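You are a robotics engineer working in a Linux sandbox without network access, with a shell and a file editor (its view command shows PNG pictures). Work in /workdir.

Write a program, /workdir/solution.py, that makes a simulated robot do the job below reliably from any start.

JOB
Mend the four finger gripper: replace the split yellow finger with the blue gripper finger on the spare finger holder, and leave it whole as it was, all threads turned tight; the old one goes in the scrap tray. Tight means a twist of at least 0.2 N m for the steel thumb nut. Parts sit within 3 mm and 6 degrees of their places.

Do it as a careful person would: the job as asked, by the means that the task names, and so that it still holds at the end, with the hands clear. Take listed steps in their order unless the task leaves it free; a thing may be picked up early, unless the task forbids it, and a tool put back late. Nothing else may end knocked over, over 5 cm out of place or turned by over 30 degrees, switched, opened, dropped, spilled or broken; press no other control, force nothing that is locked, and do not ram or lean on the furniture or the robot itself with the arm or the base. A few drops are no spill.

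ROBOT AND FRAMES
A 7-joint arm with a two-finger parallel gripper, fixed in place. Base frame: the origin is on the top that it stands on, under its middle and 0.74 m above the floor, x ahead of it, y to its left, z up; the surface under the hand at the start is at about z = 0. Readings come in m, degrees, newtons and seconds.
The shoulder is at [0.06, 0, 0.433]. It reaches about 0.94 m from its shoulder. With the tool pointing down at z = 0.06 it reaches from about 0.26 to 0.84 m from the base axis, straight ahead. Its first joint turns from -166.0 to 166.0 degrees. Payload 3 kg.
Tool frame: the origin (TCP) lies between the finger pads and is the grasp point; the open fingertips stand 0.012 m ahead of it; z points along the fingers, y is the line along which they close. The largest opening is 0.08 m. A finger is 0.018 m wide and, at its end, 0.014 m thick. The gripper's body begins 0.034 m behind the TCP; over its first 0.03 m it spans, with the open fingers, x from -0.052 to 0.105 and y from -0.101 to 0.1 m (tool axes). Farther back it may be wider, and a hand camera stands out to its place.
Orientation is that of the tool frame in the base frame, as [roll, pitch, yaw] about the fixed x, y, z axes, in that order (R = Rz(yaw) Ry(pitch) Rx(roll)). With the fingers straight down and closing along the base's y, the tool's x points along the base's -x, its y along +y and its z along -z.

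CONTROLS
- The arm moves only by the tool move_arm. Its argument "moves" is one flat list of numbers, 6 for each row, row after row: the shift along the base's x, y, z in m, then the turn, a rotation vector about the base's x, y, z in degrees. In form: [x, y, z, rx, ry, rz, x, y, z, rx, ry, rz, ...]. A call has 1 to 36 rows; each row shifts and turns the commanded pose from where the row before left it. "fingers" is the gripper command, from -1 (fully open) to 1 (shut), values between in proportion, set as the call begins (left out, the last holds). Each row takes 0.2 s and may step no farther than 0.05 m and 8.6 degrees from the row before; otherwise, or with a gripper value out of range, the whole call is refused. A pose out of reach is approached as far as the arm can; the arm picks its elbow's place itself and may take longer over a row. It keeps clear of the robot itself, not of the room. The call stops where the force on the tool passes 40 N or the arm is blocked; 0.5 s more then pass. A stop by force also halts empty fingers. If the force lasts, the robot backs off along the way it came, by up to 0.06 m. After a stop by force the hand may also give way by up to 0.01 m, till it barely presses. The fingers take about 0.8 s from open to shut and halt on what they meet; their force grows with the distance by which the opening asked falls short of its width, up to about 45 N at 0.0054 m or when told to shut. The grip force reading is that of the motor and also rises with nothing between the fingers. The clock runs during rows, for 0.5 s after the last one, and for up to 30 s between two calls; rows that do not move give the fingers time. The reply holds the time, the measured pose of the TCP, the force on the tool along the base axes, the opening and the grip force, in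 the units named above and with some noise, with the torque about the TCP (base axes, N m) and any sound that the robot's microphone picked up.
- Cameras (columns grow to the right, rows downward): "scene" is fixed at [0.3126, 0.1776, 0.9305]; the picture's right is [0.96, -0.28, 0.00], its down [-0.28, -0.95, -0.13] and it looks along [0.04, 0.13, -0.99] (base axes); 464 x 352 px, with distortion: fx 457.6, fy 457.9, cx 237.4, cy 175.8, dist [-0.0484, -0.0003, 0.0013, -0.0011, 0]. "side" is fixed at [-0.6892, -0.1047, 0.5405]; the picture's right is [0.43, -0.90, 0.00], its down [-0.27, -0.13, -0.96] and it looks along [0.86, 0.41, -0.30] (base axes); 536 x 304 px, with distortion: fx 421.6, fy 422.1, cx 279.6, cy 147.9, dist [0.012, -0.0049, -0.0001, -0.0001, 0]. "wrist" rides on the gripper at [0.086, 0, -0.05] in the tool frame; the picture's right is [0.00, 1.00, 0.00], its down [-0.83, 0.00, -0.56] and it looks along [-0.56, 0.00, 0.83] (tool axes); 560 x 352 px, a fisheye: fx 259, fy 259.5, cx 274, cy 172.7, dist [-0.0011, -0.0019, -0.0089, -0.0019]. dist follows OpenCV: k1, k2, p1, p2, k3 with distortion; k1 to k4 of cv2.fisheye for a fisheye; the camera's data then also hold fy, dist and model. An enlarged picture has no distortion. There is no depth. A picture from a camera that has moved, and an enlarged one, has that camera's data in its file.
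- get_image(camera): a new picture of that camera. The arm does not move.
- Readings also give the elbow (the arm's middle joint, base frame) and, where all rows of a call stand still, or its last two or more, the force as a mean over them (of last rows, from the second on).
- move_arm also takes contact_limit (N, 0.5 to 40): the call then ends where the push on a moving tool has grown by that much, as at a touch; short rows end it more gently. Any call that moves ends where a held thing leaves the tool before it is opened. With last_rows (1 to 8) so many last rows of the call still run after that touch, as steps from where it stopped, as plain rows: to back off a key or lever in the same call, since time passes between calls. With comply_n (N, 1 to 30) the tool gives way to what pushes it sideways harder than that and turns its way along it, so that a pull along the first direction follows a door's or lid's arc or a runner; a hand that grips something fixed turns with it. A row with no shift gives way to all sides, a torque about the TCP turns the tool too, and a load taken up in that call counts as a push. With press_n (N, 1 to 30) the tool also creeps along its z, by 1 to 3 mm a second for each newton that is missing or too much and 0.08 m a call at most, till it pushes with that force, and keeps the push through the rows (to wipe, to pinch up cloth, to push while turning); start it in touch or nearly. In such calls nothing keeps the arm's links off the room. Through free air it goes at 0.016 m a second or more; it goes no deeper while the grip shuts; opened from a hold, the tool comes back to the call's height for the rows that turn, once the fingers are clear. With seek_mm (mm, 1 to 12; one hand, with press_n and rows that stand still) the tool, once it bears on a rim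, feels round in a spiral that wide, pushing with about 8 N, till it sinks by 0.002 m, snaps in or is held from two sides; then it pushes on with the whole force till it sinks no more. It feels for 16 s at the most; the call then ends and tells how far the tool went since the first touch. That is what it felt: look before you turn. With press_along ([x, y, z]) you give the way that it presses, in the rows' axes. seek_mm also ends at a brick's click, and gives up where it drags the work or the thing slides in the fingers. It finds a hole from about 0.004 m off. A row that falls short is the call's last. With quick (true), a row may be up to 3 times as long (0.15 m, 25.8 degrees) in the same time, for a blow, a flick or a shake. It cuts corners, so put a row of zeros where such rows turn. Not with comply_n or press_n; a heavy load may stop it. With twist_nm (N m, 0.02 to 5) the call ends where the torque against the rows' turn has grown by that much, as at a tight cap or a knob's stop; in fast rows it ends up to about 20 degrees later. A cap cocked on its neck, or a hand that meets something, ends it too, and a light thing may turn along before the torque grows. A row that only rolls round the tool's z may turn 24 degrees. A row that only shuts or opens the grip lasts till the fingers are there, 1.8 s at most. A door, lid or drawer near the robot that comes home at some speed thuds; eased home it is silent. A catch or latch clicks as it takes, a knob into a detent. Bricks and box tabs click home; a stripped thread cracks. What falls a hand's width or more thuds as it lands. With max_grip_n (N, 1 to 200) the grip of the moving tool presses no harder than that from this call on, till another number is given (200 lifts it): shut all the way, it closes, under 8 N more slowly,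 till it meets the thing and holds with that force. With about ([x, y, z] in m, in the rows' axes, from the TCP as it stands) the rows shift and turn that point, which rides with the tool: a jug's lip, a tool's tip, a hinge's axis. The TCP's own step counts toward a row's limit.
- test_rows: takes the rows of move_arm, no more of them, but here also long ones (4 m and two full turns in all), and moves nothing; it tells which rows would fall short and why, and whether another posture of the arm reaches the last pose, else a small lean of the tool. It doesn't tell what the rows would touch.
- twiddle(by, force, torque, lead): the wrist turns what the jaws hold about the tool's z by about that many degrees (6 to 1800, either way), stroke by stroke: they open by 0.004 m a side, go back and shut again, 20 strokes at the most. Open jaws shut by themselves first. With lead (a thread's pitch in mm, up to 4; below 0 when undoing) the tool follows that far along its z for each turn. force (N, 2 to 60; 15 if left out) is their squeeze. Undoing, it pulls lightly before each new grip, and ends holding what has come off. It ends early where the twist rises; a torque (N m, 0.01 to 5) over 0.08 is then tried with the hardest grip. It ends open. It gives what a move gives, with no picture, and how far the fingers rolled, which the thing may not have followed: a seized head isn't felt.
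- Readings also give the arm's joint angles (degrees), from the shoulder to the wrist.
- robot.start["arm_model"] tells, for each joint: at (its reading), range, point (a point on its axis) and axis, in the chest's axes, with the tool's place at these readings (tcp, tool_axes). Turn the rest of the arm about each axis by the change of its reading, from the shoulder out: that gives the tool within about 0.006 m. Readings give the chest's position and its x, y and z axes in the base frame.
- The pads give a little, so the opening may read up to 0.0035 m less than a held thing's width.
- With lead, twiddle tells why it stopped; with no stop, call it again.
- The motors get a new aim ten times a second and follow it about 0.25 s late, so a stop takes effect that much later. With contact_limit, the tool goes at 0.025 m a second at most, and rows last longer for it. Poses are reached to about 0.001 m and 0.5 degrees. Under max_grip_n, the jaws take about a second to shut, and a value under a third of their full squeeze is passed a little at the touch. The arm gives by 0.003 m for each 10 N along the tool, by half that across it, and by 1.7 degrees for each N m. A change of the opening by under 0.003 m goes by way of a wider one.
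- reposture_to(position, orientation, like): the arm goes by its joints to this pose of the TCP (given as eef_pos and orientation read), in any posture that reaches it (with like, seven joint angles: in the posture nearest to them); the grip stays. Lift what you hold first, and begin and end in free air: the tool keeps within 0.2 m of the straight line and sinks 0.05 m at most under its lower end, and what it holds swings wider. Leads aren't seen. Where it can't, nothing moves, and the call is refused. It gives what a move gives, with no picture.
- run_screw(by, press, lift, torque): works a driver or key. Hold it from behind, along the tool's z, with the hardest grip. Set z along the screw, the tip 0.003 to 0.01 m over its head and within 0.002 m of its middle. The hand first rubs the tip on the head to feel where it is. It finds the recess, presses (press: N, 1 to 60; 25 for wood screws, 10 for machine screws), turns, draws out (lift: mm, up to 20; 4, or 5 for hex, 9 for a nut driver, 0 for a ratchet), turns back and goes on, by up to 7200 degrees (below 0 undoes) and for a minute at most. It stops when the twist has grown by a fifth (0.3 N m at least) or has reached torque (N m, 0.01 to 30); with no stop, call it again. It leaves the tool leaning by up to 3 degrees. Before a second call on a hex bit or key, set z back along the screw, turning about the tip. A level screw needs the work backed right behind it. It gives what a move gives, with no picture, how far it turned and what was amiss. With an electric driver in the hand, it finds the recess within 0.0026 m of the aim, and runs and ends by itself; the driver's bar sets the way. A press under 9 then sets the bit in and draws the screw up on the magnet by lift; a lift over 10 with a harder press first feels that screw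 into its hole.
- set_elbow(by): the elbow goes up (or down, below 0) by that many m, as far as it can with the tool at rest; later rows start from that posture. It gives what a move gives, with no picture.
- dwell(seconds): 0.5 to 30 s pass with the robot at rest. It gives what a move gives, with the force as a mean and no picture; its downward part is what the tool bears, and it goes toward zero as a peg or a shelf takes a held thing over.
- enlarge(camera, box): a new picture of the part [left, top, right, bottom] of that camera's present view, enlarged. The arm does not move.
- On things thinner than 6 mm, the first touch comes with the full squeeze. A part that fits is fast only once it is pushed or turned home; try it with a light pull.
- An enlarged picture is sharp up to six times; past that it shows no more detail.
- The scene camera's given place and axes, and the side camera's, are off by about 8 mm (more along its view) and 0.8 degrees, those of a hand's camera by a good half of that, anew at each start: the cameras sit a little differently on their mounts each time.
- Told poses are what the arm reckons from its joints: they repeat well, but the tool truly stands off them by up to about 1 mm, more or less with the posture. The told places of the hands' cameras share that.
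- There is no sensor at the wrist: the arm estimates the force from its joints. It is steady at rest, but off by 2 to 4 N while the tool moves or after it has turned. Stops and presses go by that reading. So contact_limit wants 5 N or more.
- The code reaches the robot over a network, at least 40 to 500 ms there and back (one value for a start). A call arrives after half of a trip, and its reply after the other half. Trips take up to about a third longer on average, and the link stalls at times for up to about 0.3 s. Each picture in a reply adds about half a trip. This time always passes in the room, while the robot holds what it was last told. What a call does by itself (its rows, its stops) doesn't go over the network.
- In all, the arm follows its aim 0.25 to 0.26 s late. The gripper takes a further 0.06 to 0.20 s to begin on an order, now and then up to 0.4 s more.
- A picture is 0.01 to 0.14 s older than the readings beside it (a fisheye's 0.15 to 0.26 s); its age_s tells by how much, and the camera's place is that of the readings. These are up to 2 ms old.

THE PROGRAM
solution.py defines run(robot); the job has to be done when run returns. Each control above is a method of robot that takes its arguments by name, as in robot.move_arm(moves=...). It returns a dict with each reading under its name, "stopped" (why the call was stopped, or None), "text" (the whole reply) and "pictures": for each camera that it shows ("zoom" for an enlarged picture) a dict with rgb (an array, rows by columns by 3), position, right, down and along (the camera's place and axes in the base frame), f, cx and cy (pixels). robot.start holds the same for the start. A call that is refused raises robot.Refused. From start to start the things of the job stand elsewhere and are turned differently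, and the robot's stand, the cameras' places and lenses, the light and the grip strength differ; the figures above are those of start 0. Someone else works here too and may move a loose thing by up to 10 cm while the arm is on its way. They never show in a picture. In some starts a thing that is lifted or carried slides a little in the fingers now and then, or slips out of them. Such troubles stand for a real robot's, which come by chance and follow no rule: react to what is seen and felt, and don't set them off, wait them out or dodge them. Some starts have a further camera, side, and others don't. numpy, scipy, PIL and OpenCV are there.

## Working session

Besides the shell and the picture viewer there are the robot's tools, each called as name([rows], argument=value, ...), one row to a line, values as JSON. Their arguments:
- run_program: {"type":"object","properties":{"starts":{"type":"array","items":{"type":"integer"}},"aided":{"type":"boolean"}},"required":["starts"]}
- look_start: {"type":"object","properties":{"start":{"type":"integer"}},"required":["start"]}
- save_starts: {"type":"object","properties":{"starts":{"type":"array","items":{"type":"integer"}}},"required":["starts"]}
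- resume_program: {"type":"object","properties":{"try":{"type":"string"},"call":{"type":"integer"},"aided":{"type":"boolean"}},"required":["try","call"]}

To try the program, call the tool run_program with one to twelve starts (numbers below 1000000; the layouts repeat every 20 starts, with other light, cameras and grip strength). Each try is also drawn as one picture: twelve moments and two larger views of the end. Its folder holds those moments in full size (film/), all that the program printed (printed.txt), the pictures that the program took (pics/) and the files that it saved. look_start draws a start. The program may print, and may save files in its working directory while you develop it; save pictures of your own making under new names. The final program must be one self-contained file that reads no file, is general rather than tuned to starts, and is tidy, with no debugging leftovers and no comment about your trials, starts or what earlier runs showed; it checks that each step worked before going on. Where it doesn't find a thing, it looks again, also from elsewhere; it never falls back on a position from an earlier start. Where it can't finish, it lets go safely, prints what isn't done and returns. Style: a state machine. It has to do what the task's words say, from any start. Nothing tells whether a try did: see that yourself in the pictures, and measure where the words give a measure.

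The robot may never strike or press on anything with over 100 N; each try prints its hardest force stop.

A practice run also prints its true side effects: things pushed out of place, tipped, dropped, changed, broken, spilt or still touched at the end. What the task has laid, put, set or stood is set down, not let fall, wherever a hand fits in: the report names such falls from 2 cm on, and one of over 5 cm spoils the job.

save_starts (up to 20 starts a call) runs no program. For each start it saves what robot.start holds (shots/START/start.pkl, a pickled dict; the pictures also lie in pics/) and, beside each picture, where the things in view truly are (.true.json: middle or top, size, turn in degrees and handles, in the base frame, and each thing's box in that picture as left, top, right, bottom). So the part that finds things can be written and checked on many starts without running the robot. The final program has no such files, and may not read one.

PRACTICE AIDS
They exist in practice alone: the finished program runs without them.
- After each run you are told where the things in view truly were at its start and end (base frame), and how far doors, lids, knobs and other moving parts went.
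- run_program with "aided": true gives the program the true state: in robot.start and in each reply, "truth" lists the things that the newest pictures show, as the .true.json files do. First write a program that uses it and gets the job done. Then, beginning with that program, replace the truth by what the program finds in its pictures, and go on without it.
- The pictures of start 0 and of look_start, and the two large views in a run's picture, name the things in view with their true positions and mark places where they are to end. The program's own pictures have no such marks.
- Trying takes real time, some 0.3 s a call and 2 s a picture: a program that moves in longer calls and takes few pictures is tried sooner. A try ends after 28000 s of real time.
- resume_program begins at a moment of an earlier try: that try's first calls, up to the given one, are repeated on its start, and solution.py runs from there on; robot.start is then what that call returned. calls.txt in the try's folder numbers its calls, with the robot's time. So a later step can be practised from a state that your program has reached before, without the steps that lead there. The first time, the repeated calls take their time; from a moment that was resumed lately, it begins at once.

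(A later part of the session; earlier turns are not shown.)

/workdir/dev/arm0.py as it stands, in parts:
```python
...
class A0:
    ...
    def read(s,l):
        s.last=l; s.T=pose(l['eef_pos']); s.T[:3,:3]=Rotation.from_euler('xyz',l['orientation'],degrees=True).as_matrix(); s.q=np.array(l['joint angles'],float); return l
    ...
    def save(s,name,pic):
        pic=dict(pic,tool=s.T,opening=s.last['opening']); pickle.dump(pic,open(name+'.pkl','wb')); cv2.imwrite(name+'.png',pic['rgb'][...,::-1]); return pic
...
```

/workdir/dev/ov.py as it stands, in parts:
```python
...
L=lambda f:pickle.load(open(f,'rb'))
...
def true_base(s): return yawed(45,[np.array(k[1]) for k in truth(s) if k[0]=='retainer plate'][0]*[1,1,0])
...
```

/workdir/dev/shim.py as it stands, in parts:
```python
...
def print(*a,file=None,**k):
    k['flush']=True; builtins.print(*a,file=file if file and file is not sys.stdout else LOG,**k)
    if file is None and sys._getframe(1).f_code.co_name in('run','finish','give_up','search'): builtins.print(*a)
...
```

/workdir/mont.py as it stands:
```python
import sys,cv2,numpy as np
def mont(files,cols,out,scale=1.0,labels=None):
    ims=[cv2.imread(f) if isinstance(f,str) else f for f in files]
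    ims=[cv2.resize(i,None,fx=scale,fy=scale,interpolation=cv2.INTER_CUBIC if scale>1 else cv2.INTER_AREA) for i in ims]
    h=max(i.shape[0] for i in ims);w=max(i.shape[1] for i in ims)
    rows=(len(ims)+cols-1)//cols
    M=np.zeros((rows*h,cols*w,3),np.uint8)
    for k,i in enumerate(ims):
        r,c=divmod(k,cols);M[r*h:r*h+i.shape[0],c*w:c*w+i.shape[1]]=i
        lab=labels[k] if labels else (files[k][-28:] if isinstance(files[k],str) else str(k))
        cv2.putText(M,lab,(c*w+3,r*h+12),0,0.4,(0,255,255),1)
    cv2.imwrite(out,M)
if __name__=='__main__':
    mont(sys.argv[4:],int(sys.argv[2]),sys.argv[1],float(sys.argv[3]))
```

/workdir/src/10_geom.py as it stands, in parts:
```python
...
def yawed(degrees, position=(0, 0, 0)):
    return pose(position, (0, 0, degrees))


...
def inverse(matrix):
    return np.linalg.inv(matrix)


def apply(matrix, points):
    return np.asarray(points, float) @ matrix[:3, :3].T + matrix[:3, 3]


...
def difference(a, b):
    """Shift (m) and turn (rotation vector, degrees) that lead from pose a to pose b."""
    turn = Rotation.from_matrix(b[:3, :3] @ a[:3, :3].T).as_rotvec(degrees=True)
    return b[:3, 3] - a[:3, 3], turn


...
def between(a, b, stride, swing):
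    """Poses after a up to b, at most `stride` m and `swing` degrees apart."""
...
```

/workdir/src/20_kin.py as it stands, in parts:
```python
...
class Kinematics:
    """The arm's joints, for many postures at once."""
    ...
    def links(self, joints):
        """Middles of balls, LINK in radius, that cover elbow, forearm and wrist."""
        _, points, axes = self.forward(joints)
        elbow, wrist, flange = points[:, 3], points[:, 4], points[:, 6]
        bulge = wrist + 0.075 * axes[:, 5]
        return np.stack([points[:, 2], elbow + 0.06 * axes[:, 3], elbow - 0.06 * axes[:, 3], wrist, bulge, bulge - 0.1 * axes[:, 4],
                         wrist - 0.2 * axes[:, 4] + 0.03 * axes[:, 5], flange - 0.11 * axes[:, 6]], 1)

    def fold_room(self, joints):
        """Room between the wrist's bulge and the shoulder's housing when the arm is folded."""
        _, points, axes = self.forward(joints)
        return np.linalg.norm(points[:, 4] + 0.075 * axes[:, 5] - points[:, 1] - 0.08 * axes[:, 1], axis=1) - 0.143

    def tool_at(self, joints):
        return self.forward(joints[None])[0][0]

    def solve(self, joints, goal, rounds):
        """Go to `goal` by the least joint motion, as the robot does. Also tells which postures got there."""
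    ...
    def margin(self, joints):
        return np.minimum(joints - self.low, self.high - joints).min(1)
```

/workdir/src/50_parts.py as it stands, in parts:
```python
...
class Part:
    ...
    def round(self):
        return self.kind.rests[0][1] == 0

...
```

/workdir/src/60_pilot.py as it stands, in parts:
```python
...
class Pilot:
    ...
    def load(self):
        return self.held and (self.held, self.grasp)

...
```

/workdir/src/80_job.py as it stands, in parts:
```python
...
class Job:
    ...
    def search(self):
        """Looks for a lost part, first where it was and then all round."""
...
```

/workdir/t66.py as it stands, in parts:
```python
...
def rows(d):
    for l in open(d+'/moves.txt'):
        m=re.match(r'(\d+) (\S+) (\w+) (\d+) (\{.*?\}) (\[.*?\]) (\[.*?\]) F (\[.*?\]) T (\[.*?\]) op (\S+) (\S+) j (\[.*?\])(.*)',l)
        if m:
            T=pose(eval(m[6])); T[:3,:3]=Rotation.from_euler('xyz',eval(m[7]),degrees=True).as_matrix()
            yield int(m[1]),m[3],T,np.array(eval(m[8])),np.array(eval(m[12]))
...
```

```bash
cd /workdir && echo 439; grep -v "fit " runs/050_start439/log.txt | sed -n 1,50p | cut -c1-200; sed -n 20,75p runs/050_start439/moves.txt | grep -v dwell | cut -c1-250
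```

```text
439
MODE 0
[0 t0 cpu0] survey  
[27 t59 cpu6] search  
   recognise scrap tray [30, 33] [492.2 437.6  15. ] 1.91 [490.1 435.5   0. ] yaw 141.3 tilt 0.7
   TRUE [0.489, 0.436, 0.015] uv [163.5  -2.4  14.8] yaw -39.0 tilt 0 found
[33 t76 cpu8] search  
   swing [ 30. -21.  12. 153.  -3.  76. -29.] True
   swing [  81.  -66.  -73.  163.  -52.   52. -111.] True
   swing [  94.  -43.  -80.  164.  -65.   48. -111.] True
search: stopped in row 1: the arm was blocked (forearm on something outside); the commanded pose is now the measured one
[49 t112 cpu15] recover  
[51 t114 cpu15] search  
   swing [  82.  -78.  -75.  163.  -59.   64. -107.] True
   swing [  81.  -66.  -73.  163.  -52.   52. -111.] True
   swing [  94.  -43.  -80.  164.  -65.   48. -111.] True
search: stopped in row 5: the arm was blocked (forearm on something outside); the commanded pose is now the measured one
[58 t126 cpu17] recover  
[60 t129 cpu17] search  
   swing [  83.  -76.  -76.  162.  -59.   62. -107.] True
   swing [  81.  -66.  -73.  163.  -52.   52. -111.] True
   swing [  94.  -43.  -80.  164.  -65.   48. -111.] True
search: stopped in row 2: the arm was blocked; the commanded pose is now the measured one
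[67 t141 cpu19] recover  
[69 t143 cpu19] search  
   swing [  82.  -79.  -75.  162.  -59.   65. -107.] True
   swing [  81.  -66.  -73.  163.  -52.   52. -111.] True
   swing [  94.  -43.  -80.  164.  -65.   48. -110.] True
   recognise spare blue finger [78, 81] [307.8 157.   49. ] 1.86 [306.2 153.1   0.2] yaw -153.2 tilt 0.4
   TRUE [0.306, 0.153, 0.049] uv [-166.   -73.4   48.8] yaw -153.0 tilt 0 found
[81 t161 cpu23] reach spare blue finger 
   swing [  86.  -69.  -77.  167.  -36.   52. -182.] True
   swing [  20.  -18.  -13.  159. -137.  -24. -128.] True
   swing [  22.   16.   -5.  146. -150.  -23. -128.] True
[105 t207 cpu36] lift spare blue finger 
   swing [   5.  -33.   -1.  166. -144.  -25. -119.] True
   swing [ 53. -32.   1. 167.  23.  35.  95.] True
   swing [ 58.  -8.  -1. 163.  24.  22.  96.] True
DROP spare blue finger at [-84.1  66.2 120.2] call 131
   sound 132 ['heard: thud']
carry: let go by the fixture
[132 t246 cpu40] recover spare blue finger 
[134 t249 cpu40] search  
   recognise spare blue finger [140, 143] [243.9 398.3  10. ] 1.64 [286.7 392.7  13.7] yaw 175.1 tilt 92.4
   TRUE [0.239, 0.4, 0.011] uv [-38.9 148.8  10.8] yaw 171.0 tilt 93 found
[143 t269 cpu42] reach spare blue finger 
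[153 t314 cpu80] lift spare blue finger 
[156 t319 cpu80] carry spare blue finger 
   sound 157 ['heard: thud, thud, thud']
carry: the part slipped out of the jaws
[157 t326 cpu81] recover spare blue finger 
31 74.9 move_arm 17 {} [0.5435, 0.4007, 0.1868] [179.7, -0.2, -31.9] F [2.3, -0.7, 0.2] T [0.05, 0.46, 0.11] op 0.08 0.0 j [13.7, 37.5, 27.3, 108.3, -26.0, 40.6, -91.8]  
34 89.6 move_arm 31 {} [0.3064, 0.1682, 0.192] [-179.9, -20.0, -101.9] F [1.8, -0.3, -0.5] T [-0.15, 0.23, 0.1] op 0.08 0.1 j [18.6, -2.3, 19.8, 163.4, -20.7, 36.0, -21.3]  
37 94.2 move_arm 3 {} [0.3063, 0.1678, 0.232] [-179.9, -20.0, -101.8] F [1.0, 0.2, 0.0] T [0.1, 0.16, -0.15] op 0.08 0.0 j [20.8, -11.3, 19.6, 163.9, -12.7, 43.2, -28.1]  
38 95.4 reposture_to 0 {'position': [0.30786541242811627, 0.1694982096623857, 0.2647343409743367], 'orientation': [178.41987618375202, -23.066552246002733, -104.42034624680619]} [0.3077, 0.17, 0.2645] [178.5, -23.0, -104.1] F [1.0, -1.1, -0.3] T [0.2
39 96.6 reposture_to 0 {'position': [0.30154659102150244, 0.1732550640130704, 0.3008210014563541], 'orientation': [175.6713484639453, -25.526653203419535, -106.1200604457857]} [0.3015, 0.1733, 0.3005] [175.9, -25.5, -106.3] F [1.2, 0.7, -0.1] T [0.02
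40 97.7 reposture_to 0 {'position': [0.2882847078958579, 0.1777929186918185, 0.33999719547050866], 'orientation': [171.82571526536955, -27.480526673471058, -106.68080084762389]} [0.2881, 0.1778, 0.3395] [172.3, -27.4, -106.9] F [2.3, 0.6, 0.3] T [0.1
41 99.0 reposture_to 0 {'position': [0.32329116063386465, 0.15579724986416904, 0.3704189693490437], 'orientation': [173.89566012650698, -18.74231414318419, -93.83252868465354]} [0.3234, 0.1558, 0.3706] [173.8, -18.7, -93.6] F [2.1, 0.7, 0.2] T [-0.1,
42 100.5 reposture_to 0 {'position': [0.34984023240919204, 0.13662285852921124, 0.3920607120072402], 'orientation': [176.7154522634349, -10.985199144822857, -79.7586601389826]} [0.35, 0.1365, 0.3923] [176.8, -10.9, -79.7] F [1.3, 0.3, 0.0] T [-0.12, 
43 101.8 reposture_to 0 {'position': [0.3691274858304567, 0.12358851170700313, 0.39884369655994145], 'orientation': [-179.23163790925705, -4.243825919122825, -64.44357214161535]} [0.3688, 0.1237, 0.3983] [-179.4, -4.2, -64.4] F [1.7, 0.6, 1.7] T [-0.
44 103.1 reposture_to 0 {'position': [0.38112916209441644, 0.12150560770838437, 0.3888420170745771], 'orientation': [-173.7364458547943, 1.2559260139385602, -47.76670705404363]} [0.381, 0.1214, 0.3885] [-173.6, 1.2, -47.6] F [2.6, -0.3, 1.5] T [-0.22
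45 104.4 reposture_to 0 {'position': [0.38311031437933246, 0.13451909448372812, 0.36395861725892326], 'orientation': [-166.60191271920692, 5.051410980089026, -29.727425162576143]} [0.3828, 0.1345, 0.3637] [-166.6, 4.8, -29.7] F [3.1, -0.2, 1.8] T [-0
46 105.7 reposture_to 0 {'position': [0.3700207405374177, 0.16396546837502138, 0.3293595490445055], 'orientation': [-157.86568230721977, 6.453937642048676, -10.627563756923182]} [0.3697, 0.1642, 0.3296] [-158.0, 6.6, -10.5] F [2.7, -0.6, 0.6] T [-0.1
47 107.0 reposture_to 0 {'position': [0.3568792837203229, 0.1652846232929997, 0.2784077289718757], 'orientation': [-169.0214206961265, 3.186082673289645, -4.3386702567642255]} [0.3572, 0.1652, 0.2778] [-169.0, 3.1, -4.4] F [3.0, -0.3, 2.2] T [-0.03, 
48 108.2 reposture_to 0 {'position': [0.3471190935077954, 0.15551996731537007, 0.23671925131068505], 'orientation': [180.0, 1.2722218725854067e-14, 3.200000000000043]} [0.3473, 0.1558, 0.2367] [180.0, 0.0, 3.3] F [2.8, -1.0, 2.5] T [0.13, 0.36, 0.24]
49 112.0 move_arm 4 {} [0.3422, 0.156, 0.2346] [179.9, 0.0, 3.2] F [3.0, -0.6, 1.1] T [0.11, 0.47, 0.18] op 0.08 0.0 j [96.3, -55.0, -83.4, 163.6, -72.8, 58.5, -106.2] stopped in row 1: the arm was blocked (forearm on something outside);  
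50 113.0 move_arm 1 {'fingers': -1.0} [0.3422, 0.1559, 0.2345] [179.9, 0.0, 3.2] F [2.7, -0.2, 1.0] T [0.08, 0.42, 0.21] op 0.08 0.0 j [96.3, -55.1, -83.5, 163.6, -72.8, 58.6, -106.2]  
51 114.3 move_arm 3 {'contact_limit': 12} [0.3422, 0.1557, 0.244] [179.9, 0.0, 3.2] F [-0.4, 0.7, -0.5] T [0.09, -0.16, -0.11] op 0.08 0.0 j [94.9, -55.7, -81.0, 163.7, -71.0, 59.8, -107.1]  
52 117.5 move_arm 2 {} [0.3423, 0.1559, 0.244] [179.9, 0.0, 3.2] F [-0.5, 0.6, -0.3] T [0.07, -0.14, -0.07] op 0.08 0.1 j [95.0, -55.7, -81.1, 163.6, -71.0, 59.8, -107.1]  
53 118.6 reposture_to 0 {'position': [0.3505711855680292, 0.161739256588525, 0.28608901245828505], 'orientation': [-169.15881181672972, 3.3903231266068237, -3.8570594996650653]} [0.3504, 0.162, 0.2865] [-169.1, 3.5, -3.7] F [-0.2, 0.4, -1.0] T [-0.09
54 119.9 reposture_to 0 {'position': [0.3601537976509832, 0.15677123386373865, 0.3360025695939164], 'orientation': [-158.10925786134283, 6.989451101869072, -9.480678117332829]} [0.3599, 0.1568, 0.3366] [-158.0, 6.9, -9.3] F [-0.3, 0.0, -1.9] T [-0.18
55 121.1 reposture_to 0 {'position': [0.37002074053741757, 0.16396546837502143, 0.3293595490445053], 'orientation': [-157.86568230721977, 6.453937642048702, -10.627563756923156]} [0.3697, 0.1639, 0.3292] [-157.8, 6.5, -10.6] F [-1.4, -1.0, 0.6] T [-0
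56 122.4 reposture_to 0 {'position': [0.35700545882668816, 0.16492086430782701, 0.27819905075915197], 'orientation': [-168.9708718485435, 3.1461313021674924, -4.436164273388942]} [0.3576, 0.1647, 0.2781] [-168.9, 3.0, -4.4] F [-1.1, -0.5, 0.7] T [-0.
57 123.6 reposture_to 0 {'position': [0.34711909350779513, 0.1555199673153699, 0.236719251310685], 'orientation': [180.0, 3.81666561775622e-14, 3.200000000000043]} [0.3467, 0.1552, 0.2371] [-179.9, 0.0, 3.1] F [0.9, 0.9, 0.1] T [-0.11, 0.09, -0.07] o
58 126.5 move_arm 5 {} [0.3468, 0.155, 0.2069] [179.7, 0.2, 2.8] F [-0.4, -1.8, -0.3] T [0.11, -0.1, -0.21] op 0.08 0.0 j [101.1, -52.4, -91.0, 162.2, -77.5, 54.5, -103.9] stopped in row 5: the arm was blocked (forearm on something outside);  
59 127.4 move_arm 1 {'fingers': -1.0} [0.3465, 0.1548, 0.2071] [179.7, 0.2, 2.8] F [-0.8, -0.8, -0.7] T [-0.03, -0.08, -0.09] op 0.08 0.0 j [101.0, -52.1, -90.8, 162.2, -77.3, 54.3, -104.1]  
60 128.7 move_arm 3 {'contact_limit': 12} [0.3463, 0.1549, 0.2173] [179.8, 0.2, 2.8] F [0.7, 1.4, -0.3] T [-0.14, 0.01, 0.0] op 0.08 0.2 j [99.2, -52.5, -88.1, 162.6, -75.2, 55.4, -105.1]  
61 131.9 move_arm 2 {} [0.346, 0.1547, 0.2378] [179.7, 0.2, 2.8] F [0.5, 0.7, -0.1] T [-0.06, 0.05, -0.07] op 0.08 0.0 j [95.9, -53.7, -82.6, 163.1, -71.1, 57.9, -107.0]  
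62 133.0 reposture_to 0 {'position': [0.35394510391601147, 0.16240259071268714, 0.27834718494114447], 'orientation': [-169.35844049806687, 3.87212547731801, -4.342040937185942]} [0.3545, 0.1621, 0.2784] [-169.4, 3.9, -4.5] F [0.0, 1.2, 0.2] T [-0.33,
63 134.3 reposture_to 0 {'position': [0.3643979306821513, 0.15919770266584127, 0.32734447388990445], 'orientation': [-158.32323999370334, 7.820444072041252, -9.965429358745203]} [0.3647, 0.159, 0.3275] [-158.4, 7.7, -9.9] F [1.4, 0.8, -1.2] T [0.02, 
64 135.4 reposture_to 0 {'position': [0.3700650238309936, 0.16368735839168227, 0.32939720049293386], 'orientation': [-157.90504864810913, 6.568667605722296, -11.011081986699804]} [0.3702, 0.164, 0.3296] [-158.1, 6.6, -10.8] F [0.0, 0.8, -0.5] T [-0.1
65 136.7 reposture_to 0 {'position': [0.3575279920710724, 0.1649950131934611, 0.27863118392812986], 'orientation': [-169.1014197759186, 3.091619265475239, -4.645549622323612]} [0.3578, 0.1652, 0.2784] [-169.0, 3.1, -4.8] F [1.5, 0.3, 0.7] T [0.1, 0.3
66 137.9 reposture_to 0 {'position': [0.34710798067581566, 0.15524564134617289, 0.2367192513106855], 'orientation': [180.0, 0.0, 2.800000000000004]} [0.3472, 0.1552, 0.237] [-179.8, 0.0, 2.6] F [-0.1, 1.2, 1.7] T [0.0, -0.07, 0.0] op 0.08 0.0 j [92.6
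67 140.6 move_arm 5 {} [0.3458, 0.1545, 0.2359] [-180.0, 0.1, 2.4] F [0.8, 1.0, 1.0] T [0.11, 0.04, -0.08] op 0.08 0.1 j [96.2, -55.7, -83.6, 163.1, -72.8, 59.2, -106.0] stopped in row 2: the arm was blocked; the commanded pose is now the m 
68 141.5 move_arm 1 {'fingers': -1.0} [0.3459, 0.1545, 0.2359] [-180.0, 0.1, 2.4] F [0.5, 0.8, 0.9] T [0.11, 0.02, -0.08] op 0.08 0.1 j [96.2, -55.7, -83.6, 163.1, -72.9, 59.2, -106.0]  
69 142.8 move_arm 3 {'contact_limit': 12} [0.3458, 0.1542, 0.246] [-179.9, 0.1, 2.4] F [-0.4, -0.1, -0.5] T [-0.26, -0.06, -0.06] op 0.08 0.0 j [94.8, -56.4, -81.1, 163.2, -70.9, 60.5, -106.8]  
70 146.1 move_arm 2 {} [0.3459, 0.1542, 0.2459] [-180.0, 0.1, 2.4] F [-0.5, 0.0, -0.5] T [-0.27, -0.03, -0.03] op 0.08 0.1 j [94.8, -56.4, -81.1, 163.2, -70.9, 60.5, -106.8]  
71 147.4 reposture_to 0 {'position': [0.35377395728839917, 0.15954750648333813, 0.28783485886283044], 'orientation': [-169.01846373222523, 3.6562729140294894, -4.66886005125596]} [0.3536, 0.1597, 0.2882] [-169.2, 3.5, -4.5] F [0.4, 0.0, -0.7] T [-0.3
72 148.6 reposture_to 0 {'position': [0.3631919730463015, 0.1539882288244232, 0.33766100076626265], 'orientation': [-157.939547630138, 7.4213917404669205, -10.178466318904658]} [0.363, 0.1538, 0.3378] [-158.0, 7.3, -10.3] F [-0.2, 0.5, -2.0] T [-0.25
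73 149.9 reposture_to 0 {'position': [0.3701093528780295, 0.1634101875851301, 0.3294361755029596], 'orientation': [-157.94497404464872, 6.6825685378560635, -11.395101334098895]} [0.3698, 0.1637, 0.3298] [-158.1, 6.5, -11.3] F [0.9, -0.4, -0.2] T [-0.
74 151.2 reposture_to 0 {'position': [0.35723436522773944, 0.164652782011309, 0.2787038747713607], 'orientation': [-169.06816197384677, 3.1368255433921806, -5.158249236874146]} [0.3574, 0.1652, 0.2787] [-169.2, 3.2, -5.1] F [0.0, -0.4, 1.3] T [-0.25,
75 152.4 reposture_to 0 {'position': [0.34709495297364884, 0.15497139964367962, 0.236719251310685], 'orientation': [-179.99999999999997, 5.088887490341627e-14, 2.400000000000054]} [0.3472, 0.155, 0.2363] [179.8, 0.0, 2.4] F [0.2, 0.9, 0.1] T [-0.32, 
76 154.4 move_arm 4 {} [0.3472, 0.1547, 0.1873] [-179.7, 0.2, 2.3] F [0.6, 0.1, -0.5] T [-0.25, 0.17, 0.17] op 0.08 0.0 j [109.2, -16.3, -94.7, 165.3, -50.6, 20.8, -119.2]  
79 160.1 move_arm 17 {} [0.3232, 0.1932, 0.1862] [180.0, -0.1, 72.2] F [1.0, -0.6, -1.6] T [-0.13, 0.16, 0.09] op 0.08 0.1 j [118.3, -16.3, -95.9, 165.1, -52.0, 20.6, -180.0]  
82 178.1 move_arm 4 {} [0.3231, 0.1935, 0.2366] [180.0, -0.2, 72.2] F [0.5, 0.9, -1.8] T [-0.14, 0.07, 0.05] op 0.08 0.1 j [94.7, -29.9, -71.2, 165.7, -51.9, 36.6, -180.5]  
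83 179.4 reposture_to 0 {'position': [0.3161968250430103, 0.19975273688374057, 0.26271706457228855], 'orientation': [-169.65912512526077, -5.942092860624397, 64.55584841834511]} [0.3157, 0.1996, 0.2626] [-169.4, -6.0, 64.4] F [0.0, 0.1, -1.7] T [-0.2
84 180.7 reposture_to 0 {'position': [0.30609084987310303, 0.20621036319818203, 0.2927176229801627], 'orientation': [-157.7258240612457, -10.66401978434351, 57.88311645396346]} [0.3058, 0.2063, 0.2926] [-157.7, -10.5, 57.9] F [-0.4, 0.8, -2.3] T [-0.
85 181.9 reposture_to 0 {'position': [0.29375910825246954, 0.21161134699289674, 0.3285447515051265], 'orientation': [-144.7885916696122, -14.878614303242893, 52.42727889058949]} [0.2939, 0.2112, 0.329] [-144.7, -15.1, 52.3] F [-0.3, 0.7, -1.7] T [-0.
86 183.2 reposture_to 0 {'position': [0.37789690766734146, 0.1769539304112525, 0.3575220207347547], 'orientation': [-165.84732363614293, -24.78872104328196, 46.985908788160664]} [0.3782, 0.1772, 0.3577] [-165.9, -24.5, 46.9] F [-0.6, 0.9, -1.0] T [-0
87 184.4 reposture_to 0 {'position': [0.42857376841377365, 0.152427833199415, 0.4013211386486595], 'orientation': [173.85394138430928, -34.04153804139214, 51.06649337193001]} [0.4284, 0.1523, 0.4015] [173.9, -34.2, 50.9] F [-0.9, 1.0, -2.1] T [-0.32,
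88 185.7 reposture_to 0 {'position': [0.4476763221046269, 0.14861879921623017, 0.43622936903510595], 'orientation': [154.65677626290287, -38.38181808893706, 63.36507023910072]} [0.4478, 0.1491, 0.4364] [154.6, -38.3, 63.3] F [-1.6, 0.6, -1.2] T [-0.2
89 187.0 reposture_to 0 {'position': [0.44271666455163217, 0.16118776126383083, 0.44382786592282797], 'orientation': [141.50315595362596, -36.364555810178146, 77.88409771757225]} [0.443, 0.1612, 0.4441] [141.5, -36.3, 77.9] F [-0.7, 0.2, -0.6] T [-0.
```

```bash
cd /workdir && cat t66.py | head -20; cat > t81.py <<'E'
exec(open('dev/ov.py').read()); import re
A=yawed(45)
for d in sorted(glob.glob('runs/0*_start*')):
    try: lines=open(d+'/moves.txt').read().split('\n')
    except: continue
    s=int(d.split('start')[1]); 
    hit=[l for l in lines if 'blocked' in l or 'passed its limit' in l]
    if not hit or int(d[5:8])<40: continue
    k=Kinematics(L('shots/%d/start.pkl'%(s%20))); B=true_base(s); print(d,'base uv',apply(inverse(A),B[:3,3]))
    for l in hit:
        j=np.array(re.search(r' j \[(.*?)\]',l)[1].split(','),float); b=apply(inverse(A),k.links(j[None])[0]); T=k.tool_at(j)
        iu,iv=b[:,0].argmin(),b[:,1].argmin()
        print('  ',l.split()[0],j,'min u',iu,b[iu].round(3),'min v',iv,b[iv].round(3),'tcp',apply(inverse(A),T[:3,3]).round(3),l.split('] ')[-1][17:60])
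E
python3 t81.py
```

```text
exec(open('dev/ov.py').read())
import re,ast
def rows(d):
    for l in open(d+'/moves.txt'):
        m=re.match(r'(\d+) (\S+) (\w+) (\d+) (\{.*?\}) (\[.*?\]) (\[.*?\]) F (\[.*?\]) T (\[.*?\]) op (\S+) (\S+) j (\[.*?\])(.*)',l)
        if m:
            T=pose(eval(m[6])); T[:3,:3]=Rotation.from_euler('xyz',eval(m[7]),degrees=True).as_matrix()
            yield int(m[1]),m[3],T,np.array(eval(m[8])),np.array(eval(m[12]))
if __name__=='__main__':
  for d,lf in (('runs/048_start339',(0.526,0.158,-130)),):
    job=SN(d+'/s0040_reach'); p=job.pilot; B=job.eyes.base
    LF=yawed(lf[2]+180,(*lf[:2],0))@pose((0,0.0965,0)); E=inverse(LF)@p.leaflet; print('estimated foot in true frame',E[:3,3],heading(E[:3,0]))
    out=[]
    for n,k,T,F,j in rows(d):
        palm=p.hand(T,0.04)[0]; q=apply(inverse(LF),palm); g=LEAFLET.gap(q); i=np.argmin(0.84*q[:,1]+0.54*q[:,2])
        balls=apply(inverse(LF),p.model.links(j[None]))[0]; bg=np.where(balls[:,2]<0.33,0.84*balls[:,1]+0.54*balls[:,2]-LINK,1)
        out.append((n,k,round(g,4),q[i].round(3),round(bg.min(),3),int(bg.argmin()),F))
    for o in sorted(out,key=lambda o:o[2])[:8]: print(o)
    for o in sorted(out,key=lambda o:o[4])[:5]: print(o)
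runs/042_start104 base uv [ 0.3903 -0.0849  0.    ]
   794 [119.4  38.8 -60.6 164.4 119.5  41.   49.4] min u 0 [0.096 0.148 0.679] min v 7 [ 0.277 -0.113  0.316] tcp [ 0.322 -0.085  0.113]  the force on the tool passed its limit at 
runs/042_start111 base uv [ 0.3903 -0.0849  0.    ]
   162 [ -36.4   31.4   51.6  162.3 -125.8   29.5  -56.9] min u 0 [ 0.067 -0.205  0.703] min v 2 [ 0.107 -0.284  0.652] tcp [ 0.321 -0.084  0.109]  the force on the tool passed its limit at 
   843 [118.5  39.7 -59.8 164.1 119.1  41.9  49.2] min u 0 [0.1   0.151 0.676] min v 7 [ 0.278 -0.115  0.313] tcp [ 0.32  -0.086  0.109]  the force on the tool passed its limit at 
runs/047_start203 base uv [ 0.3903 -0.0849  0.    ]
   885 [ -49.1    4.7   65.3  164.5 -105.5   -0.9  -95.9] min u 0 [ 0.041 -0.068  0.748] min v 3 [ 0.275 -0.167  0.392] tcp [ 0.346 -0.089  0.194]  the arm was blocked (arm near the robot's 
runs/049_start409 base uv [0.49   0.0148 0.    ]
   595 [ 56.4 -48.  -42.  160.9 -65.   69.9 -68.5] min u 0 [-0.188 -0.089  0.645] min v 3 [ 0.234 -0.199  0.578] tcp [ 0.304 -0.287  0.383] tool passed its limit at 40 N (the readings
   693 [ 39.7 -29.  -27.2 159.5 -55.7  47.5 -73.4] min u 0 [-0.11  -0.028  0.71 ] min v 3 [ 0.265 -0.198  0.547] tcp [ 0.346 -0.285  0.356] : the force on the tool passed its limit at
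   782 [ 83.3  -6.  -60.5 138.  -51.7  44.  -70.8] min u 0 [ 0.017 -0.063  0.747] min v 3 [ 0.406 -0.2    0.539] tcp [ 0.493 -0.285  0.35 ] : the force on the tool passed its limit at
   875 [ 47.7 -31.4 -35.  159.  -58.5  51.3 -72.1] min u 0 [-0.122 -0.05   0.703] min v 3 [ 0.265 -0.202  0.549] tcp [ 0.344 -0.284  0.355] : the force on the tool passed its limit at
runs/049_start410 base uv [ 0.4398 -0.0354  0.    ]
   580 [  66.2    5.8  -66.8  166.9 -153.4  -12.3  -20.2] min u 0 [ 0.072 -0.031  0.747] min v 4 [ 0.142 -0.246  0.384] tcp [ 0.185 -0.138  0.177]  the arm was blocked (arm near the robot's 
   731 [  68.3    5.6  -65.7  166.4 -156.2  -12.4  -18.4] min u 0 [ 0.071 -0.03   0.748] min v 4 [ 0.157 -0.246  0.385] tcp [ 0.188 -0.135  0.178]  the arm was blocked (arm near the robot's 
runs/050_start426 base uv [ 0.4398 -0.0354  0.    ]
   382 [  7.1  29.2  11.6 161.  117.2  48.5 -14.6] min u 0 [ 0.164 -0.137  0.709] min v 2 [ 0.202 -0.22   0.664] tcp [ 0.32  -0.052  0.081]  the force on the tool passed its limit at 
   384 [-35.6  44.4  43.4 157.6 117.   23.9 -31.5] min u 0 [ 0.079 -0.261  0.659] min v 2 [ 0.103 -0.33   0.588] tcp [ 0.319 -0.049  0.082]  the arm was blocked (forearm on something 
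   448 [-27.7  44.5  35.8 156.7 118.4  29.4 -32.7] min u 0 [ 0.108 -0.254  0.658] min v 2 [ 0.13  -0.324  0.587] tcp [ 0.313 -0.046  0.063]  the arm was blocked (forearm on something 
   546 [  15.3   27.3   16.4  157.4  113.3   28.2 -188.5] min u 0 [ 0.168 -0.114  0.714] min v 2 [ 0.226 -0.186  0.67 ] tcp [ 0.315 -0.048  0.073]  the force on the tool passed its limit at 
   549 [  14.6   23.8   17.4  159.5  110.9   28.1 -184. ] min u 0 [ 0.152 -0.107  0.722] min v 2 [ 0.212 -0.18   0.683] tcp [ 0.313 -0.049  0.086]  the force on the tool passed its limit at 
   550 [  14.6   23.8   17.2  159.4  111.2   28.4 -184.6] min u 0 [ 0.152 -0.107  0.722] min v 2 [ 0.212 -0.18   0.683] tcp [ 0.314 -0.05   0.086]  the force on the tool passed its limit at 
   552 [ -51.    42.6   80.5  163.2  108.    -8.7 -187.4] min u 0 [ 0.02  -0.255  0.666] min v 2 [ 0.086 -0.316  0.616] tcp [ 0.315 -0.038  0.162] : the arm was blocked (forearm on something
   554 [ -55.2   45.    89.1  165.   109.7  -13.2 -184.8] min u 0 [ 0.003 -0.262  0.657] min v 2 [ 0.076 -0.32   0.613] tcp [ 0.313 -0.026  0.186]  the arm was blocked (forearm on something 
   558 [ -59.3   48.9   94.7  163.7  117.9  -19.6 -192. ] min u 0 [-0.016 -0.273  0.641] min v 2 [ 0.06  -0.329  0.601] tcp [ 0.312 -0.027  0.21 ] ed (forearm on something outside); the comm
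runs/050_start434 base uv [ 0.3903 -0.0849  0.    ]
   474 [ 24.1  35.7   6.8 135.5  37.   22.6  23.6] min u 0 [ 0.215 -0.108  0.69 ] min v 7 [ 0.478 -0.201  0.253] tcp [ 0.462 -0.132  0.055]  the force on the tool passed its limit at 
   478 [ 23.9  34.7   6.8 136.2  36.9  22.7  23.4] min u 0 [ 0.21  -0.107  0.693] min v 7 [ 0.476 -0.202  0.258] tcp [ 0.461 -0.133  0.06 ]  the force on the tool passed its limit at 
runs/050_start439 base uv [ 0.49   -0.0346  0.    ]
   49 [  96.3  -55.   -83.4  163.6  -72.8   58.5 -106.2] min u 0 [-0.119 -0.244  0.614] min v 2 [-0.068 -0.322  0.573] tcp [ 0.352 -0.131  0.235]  the arm was blocked (forearm on something 
   58 [ 101.1  -52.4  -91.   162.2  -77.5   54.5 -103.9] min u 0 [-0.097 -0.25   0.626] min v 2 [-0.051 -0.327  0.577] tcp [ 0.354 -0.135  0.207]  the arm was blocked (forearm on something 
   67 [  96.2  -55.7  -83.6  163.1  -72.8   59.2 -106. ] min u 0 [-0.121 -0.246  0.611] min v 2 [-0.07  -0.324  0.569] tcp [ 0.354 -0.135  0.236]  the arm was blocked; the commanded pose is
```

View /workdir/runs/050_start426/film.png

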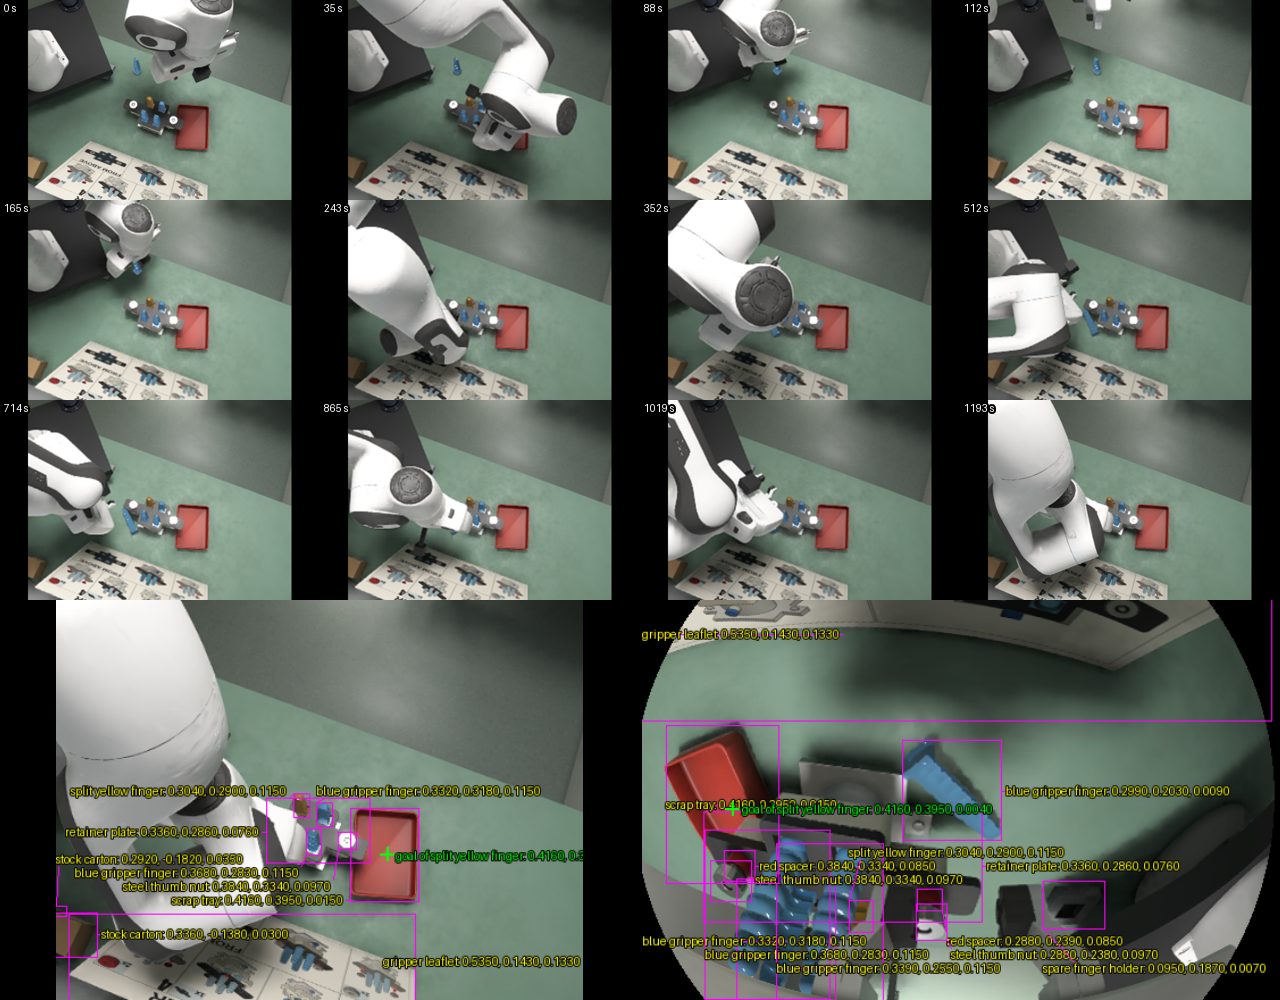

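```bash
cd /workdir && cat > t82.py <<'E'
exec(open('t66.py').read().split("if __name__")[0])
D=[]
for d in sorted(glob.glob('runs/0*_start*')):
    if int(d[5:8])<42 or not __import__('os').path.exists(d+'/moves.txt'): continue
    s=int(d.split('start')[1]); k=Kinematics(L('shots/%d/start.pkl'%(s%20))); prev=None
    L_={int(l.split()[0]):l for l in open(d+'/moves.txt') if l[0].isdigit()}
    for n,kind,T,F,j in rows(d):
        if prev is not None and kind=='move_arm':
            sh,tu=difference(prev[0],T)
            if np.linalg.norm(sh[:2])<0.01 and np.linalg.norm(tu)<6 and abs(sh[2])>0.003:
                T0=k.tool_at(prev[1]); T1=k.tool_at(j); q=prev[1][None]
                for st in between(T0,T1,0.02,6): q,_=k.solve(q,st,3)
                D.append(np.r_[int(d[5:8]),s,n,np.abs(q[0]-j).max(),sh[2],prev[1],j,'stopped' in L_[n]])
        prev=(T,j)
D=np.array(D); np.save('drift.npy',D); print(len(D))
E
timeout 550 python3 t82.py; cat > t83.py <<'E'
exec(open('dev/ov.py').read()); D=np.load('drift.npy'); k=Kinematics(L('shots/0/start.pkl')); print(k.low,k.high)
J=D[:,12:19]; J0=D[:,5:12]; err=D[:,3]; q4=np.maximum(J[:,3],J0[:,3])
for lo,hi in ((0,120),(120,140),(140,150),(150,155),(155,158),(158,160),(160,162),(162,164),(164,166),(166,170),(170,180)):
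    m=(q4>lo)&(q4<=hi); print(lo,hi,m.sum(),np.percentile(err[m],[50,90,99,100]).round(1) if m.any() else '',(err[m]>4).sum())
m=np.flatnonzero(err>4); 
for i in m[:90]: print(D[i,:3].astype(int),'%.0f dz %.0f'%(err[i],D[i,4]*1000),J0[i].round().astype(int),J[i].round().astype(int),'fold %.0f mar %.0f'%(1000*k.fold_room(J0[i][None])[0],k.margin(J[i][None])[0]),int(D[i,19]))
print(len(m))
E
python3 t83.py
```

```text
5152
[-164.  -99. -164.   42. -164.  -33. -209.] [164.  99. 164. 174. 164. 179. 119.]
0 120 1156 [0.2 0.7 1.4 8.5] 1
120 140 1624 [0.1 0.6 1.9 6.2] 1
140 150 1017 [0.1 0.8 3.9 9.6] 10
150 155 381 [ 0.3  1.5  5.8 16.1] 10
155 158 191 [ 0.3  2.1  7.4 22.3] 10
158 160 185 [ 0.3  1.9  7.7 11.5] 11
160 162 183 [ 0.3  2.4  6.6 96.8] 7
162 164 131 [  0.6   3.7  92.4 184.8] 12
164 166 110 [  0.6  13.4 147.1 216.7] 25
166 170 150 [ 0.3  3.7 36.7 95.6] 15
170 180 24 [ 0.6 59.  65.3 66.1] 7
[ 42 104 137] 6 dz -39 [ 94  -2 -39 167 111  -4  78] [ 93  11 -40 162 131   6  59] fold 238 mar 12 0
[ 42 104 396] 7 dz -20 [ -48    1   74  157 -131   -6  -66] [ -42   10   67  159 -129    2  -73] fold 52 mar 15 0
[ 42 111 136] 11 dz -49 [ -33   -2   49  164 -120  -10  -88] [ -28   14   44  160 -135    4  -76] fold 34 mar 14 0
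[ 42 111 164] 185 dz 101 [ -36   31   52  162 -126   30  -57] [ 127   14  -99  159 -135  -13  -24] fold 45 mar 15 0
[ 42 111 169] 7 dz -50 [ -37   -2   56  161 -132  -10  -73] [ -41   17   54  163 -128    7  -88] fold 51 mar 11 0
[ 42 111 235] 6 dz 50 [ -22   15   33  159 -128   -7 -122] [   2    3   13  156 -140  -19 -101] fold 90 mar 14 0
[ 42 111 339] 8 dz -50 [  51   34  -26  112 -154  -26  -11] [  49   39  -25  112 -143  -22  -22] fold 415 mar 11 0
[ 42 111 845] 217 dz 101 [118  40 -60 164 119  42  49] [-52  22  94 158 133 -18   4] fold 264 mar 15 0
[ 42 111 850] 8 dz -51 [ -40   -3   57  163 -125  -11  -81] [ -34   15   49  162 -131    6  -82] fold 35 mar 12 0
[ 42 113 371] 13 dz -49 [107   5 -22 165 131 -10 111] [122  20 -35 162 138   3 108] fold 226 mar 11 0
[ 42 113 376] 4 dz -23 [122  20 -35 162 138   3 108] [119  26 -33 160 144   8 104] fold 251 mar 14 0
[ 42 113 388] 16 dz -92 [104   8 -12 151 158 -16  62] [108  25 -13 149 147  -1  80] fold 269 mar 17 0
[ 42 113 389] 6 dz -26 [108  25 -13 149 147  -1  80] [114  31 -17 148 145   4  86] fold 289 mar 19 0
[ 47 200 205] 5 dz -41 [   4   -3   34  167 -109   -4  -77] [   4   11   37  162 -128    6  -59] fold 28 mar 12 0
[ 47 200 317] 4 dz 50 [  -3   13   40  158 -142   -3  -81] [  -5   -1   43  159 -137  -15  -82] fold 100 mar 15 0
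[ 47 200 526] 13 dz 107 [  16   24    4  157 -133    2   70] [ 100   10  -72  158 -152  -22   99] fold 142 mar 12 0
[ 47 200 527] 5 dz 11 [ 100   10  -72  158 -152  -22   99] [ 111   10  -83  157 -154  -23  101] fold 219 mar 10 0
[ 47 200 673] 6 dz -19 [  90    9   -5  159  156  -30 -196] [  84   13    1  159  152  -27 -191] fold 220 mar 6 0
[ 47 201 178] 16 dz -50 [ -31   -3   47  165 -118  -10  -90] [ -32   15   48  161 -134    5  -79] fold 32 mar 13 0
[ 47 201 348] 5 dz 40 [  88   19  -15  152 -152  -11    4] [ 108   13  -34  153 -154  -18    8] fold 214 mar 10 0
[ 47 201 428] 4 dz -40 [   7    9  -43  160 -154  -14   90] [ -26   15  -16  161 -138   -6   68] fold 196 mar 13 0
[ 47 201 489] 96 dz 141 [100  17 -32 162  68  10 -17] [ 93 -34 -50 168 -40  42  60] fold 247 mar 6 0
[ 47 202 289] 6 dz 50 [ -14   21   32  156  -70   -2 -174] [ -54   21   74  162  -53    9 -189] fold 72 mar 12 0
[ 47 202 467] 7 dz -36 [  46    8   -2  157    6    4 -188] [  37   16    6  156    6   -3 -188] fold 174 mar 18 0
[ 47 203 179] 10 dz -50 [ -35   -2   52  164 -121  -10  -86] [ -33   16   48  161 -133    5  -79] fold 33 mar 13 0
[ 47 203 291] 6 dz 50 [ -25   18   35  158 -132   -4 -118] [  -3    5   18  157 -139  -16 -104] fold 96 mar 16 0
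[ 47 203 503] 11 dz -19 [ -15    2   48  153 -157   -7  -35] [ -15    6   44  154 -148   -2  -49] fold 131 mar 16 0
[ 47 203 887] 155 dz 16 [ -49    5   65  164 -106   -1  -96] [  91    5  -67  156 -139  -11  -52] fold 0 mar 18 0
[ 47 205 177] 5 dz -41 [  25    2   14  164  -85   -1 -101] [  20   14   20  155 -117    3  -70] fold 52 mar 19 0
[ 47 205 289] 8 dz 40 [  17   15   19  152 -126   -6  -98] [  52    8  -13  150 -137  -16  -81] fold 140 mar 17 0
[ 47 209 300] 5 dz -51 [ 37   1  15 165  80   6  74] [ 43  15   8 154 113   5  39] fold 175 mar 20 0
[ 47 209 638] 5 dz -5 [ 78  24 -13 140 147  -1  54] [ 81  25 -16 141 143   0  59] fold 333 mar 21 0
[ 47 210  41] 4 dz 20 [113  -3 -20 168 129   6  35] [121 -10 -25 170 119   1  46] fold 209 mar 4 0
[ 47 212 178] 16 dz -52 [ -31   -3   46  166 -115  -10  -94] [ -31   15   47  161 -133    5  -79] fold 25 mar 13 0
[ 47 212 257] 7 dz 50 [  -6    9   17  160 -124  -12 -122] [   9    0    8  155 -145  -22  -95] fold 103 mar 11 0
[ 47 212 269] 9 dz -51 [ -38   -3   58  161 -133  -12  -72] [ -37   15   51  162 -131    5  -82] fold 52 mar 12 0
[ 47 212 486] 4 dz -32 [ 54   3 -12 162   0  26  -3] [ 58  10 -14 161   6  20  -7] fold 153 mar 13 0
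[ 47 212 977] 32 dz 30 [ -56   35   68  167 -119   34  -69] [ -34    7   55  166 -116    8  -57] fold -2 mar 8 0
[ 47 219 467] 7 dz 108 [   6   32    8  142 -149  -11 -135] [  28   13  -10  146 -152  -26 -127] fold 232 mar 6 0
[ 47 219 487] 4 dz -38 [  34    8   12  156  -20    5 -161] [  40   16    4  155  -22   -2 -159] fold 129 mar 19 0
[ 48 320 234] 4 dz -40 [   8   -3   30  168 -106   -3  -80] [   9   10   32  161 -130    6  -55] fold 29 mar 13 0
[ 48 320 529] 6 dz 108 [  15   24    5  157 -134    2   72] [ 102   11  -75  158 -149  -22   96] fold 143 mar 11 0
[ 48 320 530] 6 dz 20 [ 102   11  -75  158 -149  -22   96] [ 121   10  -93  158 -154  -25  103] fold 211 mar 8 0
[ 48 320 588] 4 dz -28 [ 64   4 -11 149   3  33   5] [ 68  10 -14 149   7  29   3] fold 228 mar 25 0
[ 48 320 886] 107 dz 22 [  11    4   39  163 -100    2  -81] [ 139   13  -84  156 -124  -14  -48] fold 32 mar 18 0
[ 48 321 179] 10 dz -50 [ -34   -3   49  165 -118  -10  -90] [ -28   15   44  160 -136    4  -76] fold 29 mar 14 0
[ 48 321 623] 7 dz 30 [ -26   15   46  159 -153    6  -55] [ -39    8   61  160 -152   -1  -54] fold 99 mar 12 0
[ 48 326 952] 55 dz 107 [ 37  26  34 163   2   9  46] [ 13 -18  73 165  52  45  15] fold 87 mar 9 0
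[ 48 327 496] 64 dz 108 [  4  29  40 156 -81  28  11] [-56  19 106 166 -49  36 -14] fold 61 mar 8 0
[ 48 334 286] 6 dz -90 [ 84  26  -4 134 144  -9  66] [ 96  42 -15 130 144   3  74] fold 349 mar 20 0
[ 48 334 297] 10 dz 17 [126  19 -47 164 155  12  61] [122  12 -48 164 162   6  47] fold 232 mar 2 0
[ 48 334 762] 34 dz 30 [ -56   34   67  167 -118   33  -69] [ -32    6   52  166 -114    8  -58] fold -1 mar 8 0
[ 48 338 625] 5 dz -6 [  21   18   15  150 -152    4  -38] [  16   20   20  150 -151    6  -41] fold 187 mar 13 0
[ 49 400  60] 4 dz 50 [  94   15  -80  164 -134  -20   56] [ 125   20 -111  163 -141  -31   65] fold 163 mar 2 0
[ 49 400 222] 9 dz -40 [   3   -2   35  167 -110   -3  -76] [   0   11   40  162 -129    7  -58] fold 29 mar 12 0
[ 49 400 336] 6 dz 29 [  36   11   20  157  -87   -2 -117] [ -18    4   79  166  -45    0 -154] fold 84 mar 8 0
[ 49 400 644] 10 dz 30 [-15  15  56 145 148 -10  10] [-35  16  78 145 144 -15  14] fold 218 mar 18 0
[ 49 402 394] 4 dz 20 [  97   12  -66  157 -148  -21   24] [ 114   10  -81  156 -154  -24   32] fold 215 mar 9 0
[ 49 402 491] 4 dz 66 [ 59  -8   6 145   1  67  -1] [ 63 -14   2 141   0  78  -1] fold 220 mar 33 0
[ 49 402 614] 5 dz 20 [ 17  12  58 155 150 -21   9] [  3  10  71 154 156 -24   3] fold 164 mar 8 0
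[ 49 402 629] 5 dz 10 [  6  11  47 153 156 -21  52] [ -3  11  56 153 157 -23  50] fold 181 mar 7 0
[ 49 402 913] 8 dz -19 [ -28  -18   55  166 -148  -28   59] [ -30  -10   60  165 -157  -21   70] fold 48 mar 7 0
[ 49 404 184] 14 dz -49 [ -32   -3   47  166 -114  -10  -95] [ -29   14   45  161 -135    4  -76] fold 22 mar 13 0
[ 49 404 346] 5 dz -50 [ -42    5   67  159 -156   -4  -44] [ -28   18   46  159 -149    8  -61] fold 79 mar 15 0
[ 49 404 359] 39 dz 53 [ -6  18  58 159 -99  25 -51] [ 39  -4  16 167 -65  11 -77] fold 31 mar 7 0
[ 49 404 612] 5 dz 49 [  28   10   13  166  -32    5 -122] [  16   -5   36  170   11   15 -153] fold 60 mar 4 0
[ 49 405  39] 4 dz 51 [ 73  -1 -18 166   7  35   6] [ 75 -13 -22 166  -1  46  13] fold 151 mar 8 0
[ 49 405  58] 5 dz 40 [  86   17  -44  151 -145  -21   42] [ 105   12  -61  150 -155  -26   54] fold 237 mar 6 0
[ 49 405 350] 5 dz -32 [  73   20  -28  164  -47  -12 -131] [  75   29  -27  162  -39  -19 -135] fold 115 mar 12 0
[ 49 405 666] 4 dz 30 [ 33  14  44 154 147 -19 -37] [ 15  11  60 153 156 -23 -47] fold 188 mar 8 0
[ 49 405 878] 5 dz 49 [ 96  22 -46 159  71  16 -98] [130  13 -85 165  43  18 -77] fold 279 mar 9 0
[ 49 405 911] 57 dz 64 [  43   12   18  162  152   -8 -121] [ -49    6  105  162  164  -20 -138] fold 179 mar -0 0
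[  49  405 1113] 38 dz 47 [  42   11   19  163  153   -7 -122] [ -29    5   85  163  165  -17 -139] fold 174 mar -1 0
[ 49 412  57] 12 dz 30 [  76   13  -79  166 -131  -17   98] [ 101   20 -103  166 -132  -26  101] fold 150 mar 7 0
[ 49 415 525] 67 dz 77 [ 90  19 -31 158  62  11 -15] [ 158   15 -103  165   39   23    4] fold 262 mar 6 0
[ 49 415 888] 6 dz -115 [  76    7  -40  162 -111    6  -35] [  46   33   -4  146 -144   12    4] fold 142 mar 20 0
[  49  415 1114] 4 dz -119 [  97   28  -54  147 -124  -27  110] [  39   37    1  144 -115    1   90] fold 242 mar 29 0
[ 49 417 330] 5 dz -90 [118  26 -26 142 148  -3  82] [123  45 -27 137 150   9  88] fold 334 mar 14 0
[ 49 417 732] 8 dz 64 [ 34  14  28 161 -43   9 -11] [ 20  -7  58 165  19  20 -56] fold 61 mar 9 0
[ 49 418 503] 7 dz 10 [ 58  -5 -13 152  -5  43  -9] [ 66  -7 -20 151  -6  45  -8] fold 207 mar 23 0
[ 50 420  49] 5 dz -50 [ 156   30 -109  163 -153  -22   44] [ 138   26  -91  164 -144  -12   36] fold 179 mar 10 0
[ 50 420 148] 6 dz 108 [  16   25    4  157 -134    2   71] [ 101   11  -74  158 -149  -22   96] fold 145 mar 11 0
[ 50 420 149] 5 dz 21 [ 101   11  -74  158 -149  -22   96] [ 120   10  -91  157 -155  -25  104] fold 213 mar 8 0
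[ 50 421 181] 12 dz 69 [128  20 -66 168  48  31 -32] [ 164   41 -101  169   53   57  -36] fold 232 mar 0 0
[ 50 421 208] 19 dz -50 [115 -50 -87 165 -58  66  41] [ 133  -28 -104  165  -52   43   34] fold 146 mar 9 0
[ 50 421 424] 4 dz -50 [   0   10   55  160  150  -16 -143] [  47   15   15  162  129   -5 -114] fold 141 mar 12 0
[ 50 425 127] 6 dz 51 [   5    9   25  163  -24    9 -130] [   1   -6   38  166   11   19 -155] fold 68 mar 8 0
[ 50 425 149] 5 dz -51 [  28   -4    9  166    2   18 -150] [  32    8    3  164   -2    8 -146] fold 104 mar 10 0
[ 50 425 164] 8 dz 52 [  -2   10   30  163  -30   10 -127] [  -6   -6   46  166   14   19 -158] fold 58 mar 8 0
[ 50 425 202] 4 dz 20 [ -19   16   64  149  148  -27 -182] [ -30   15   74  149  150  -31 -185] fold 189 mar 2 0
109
```

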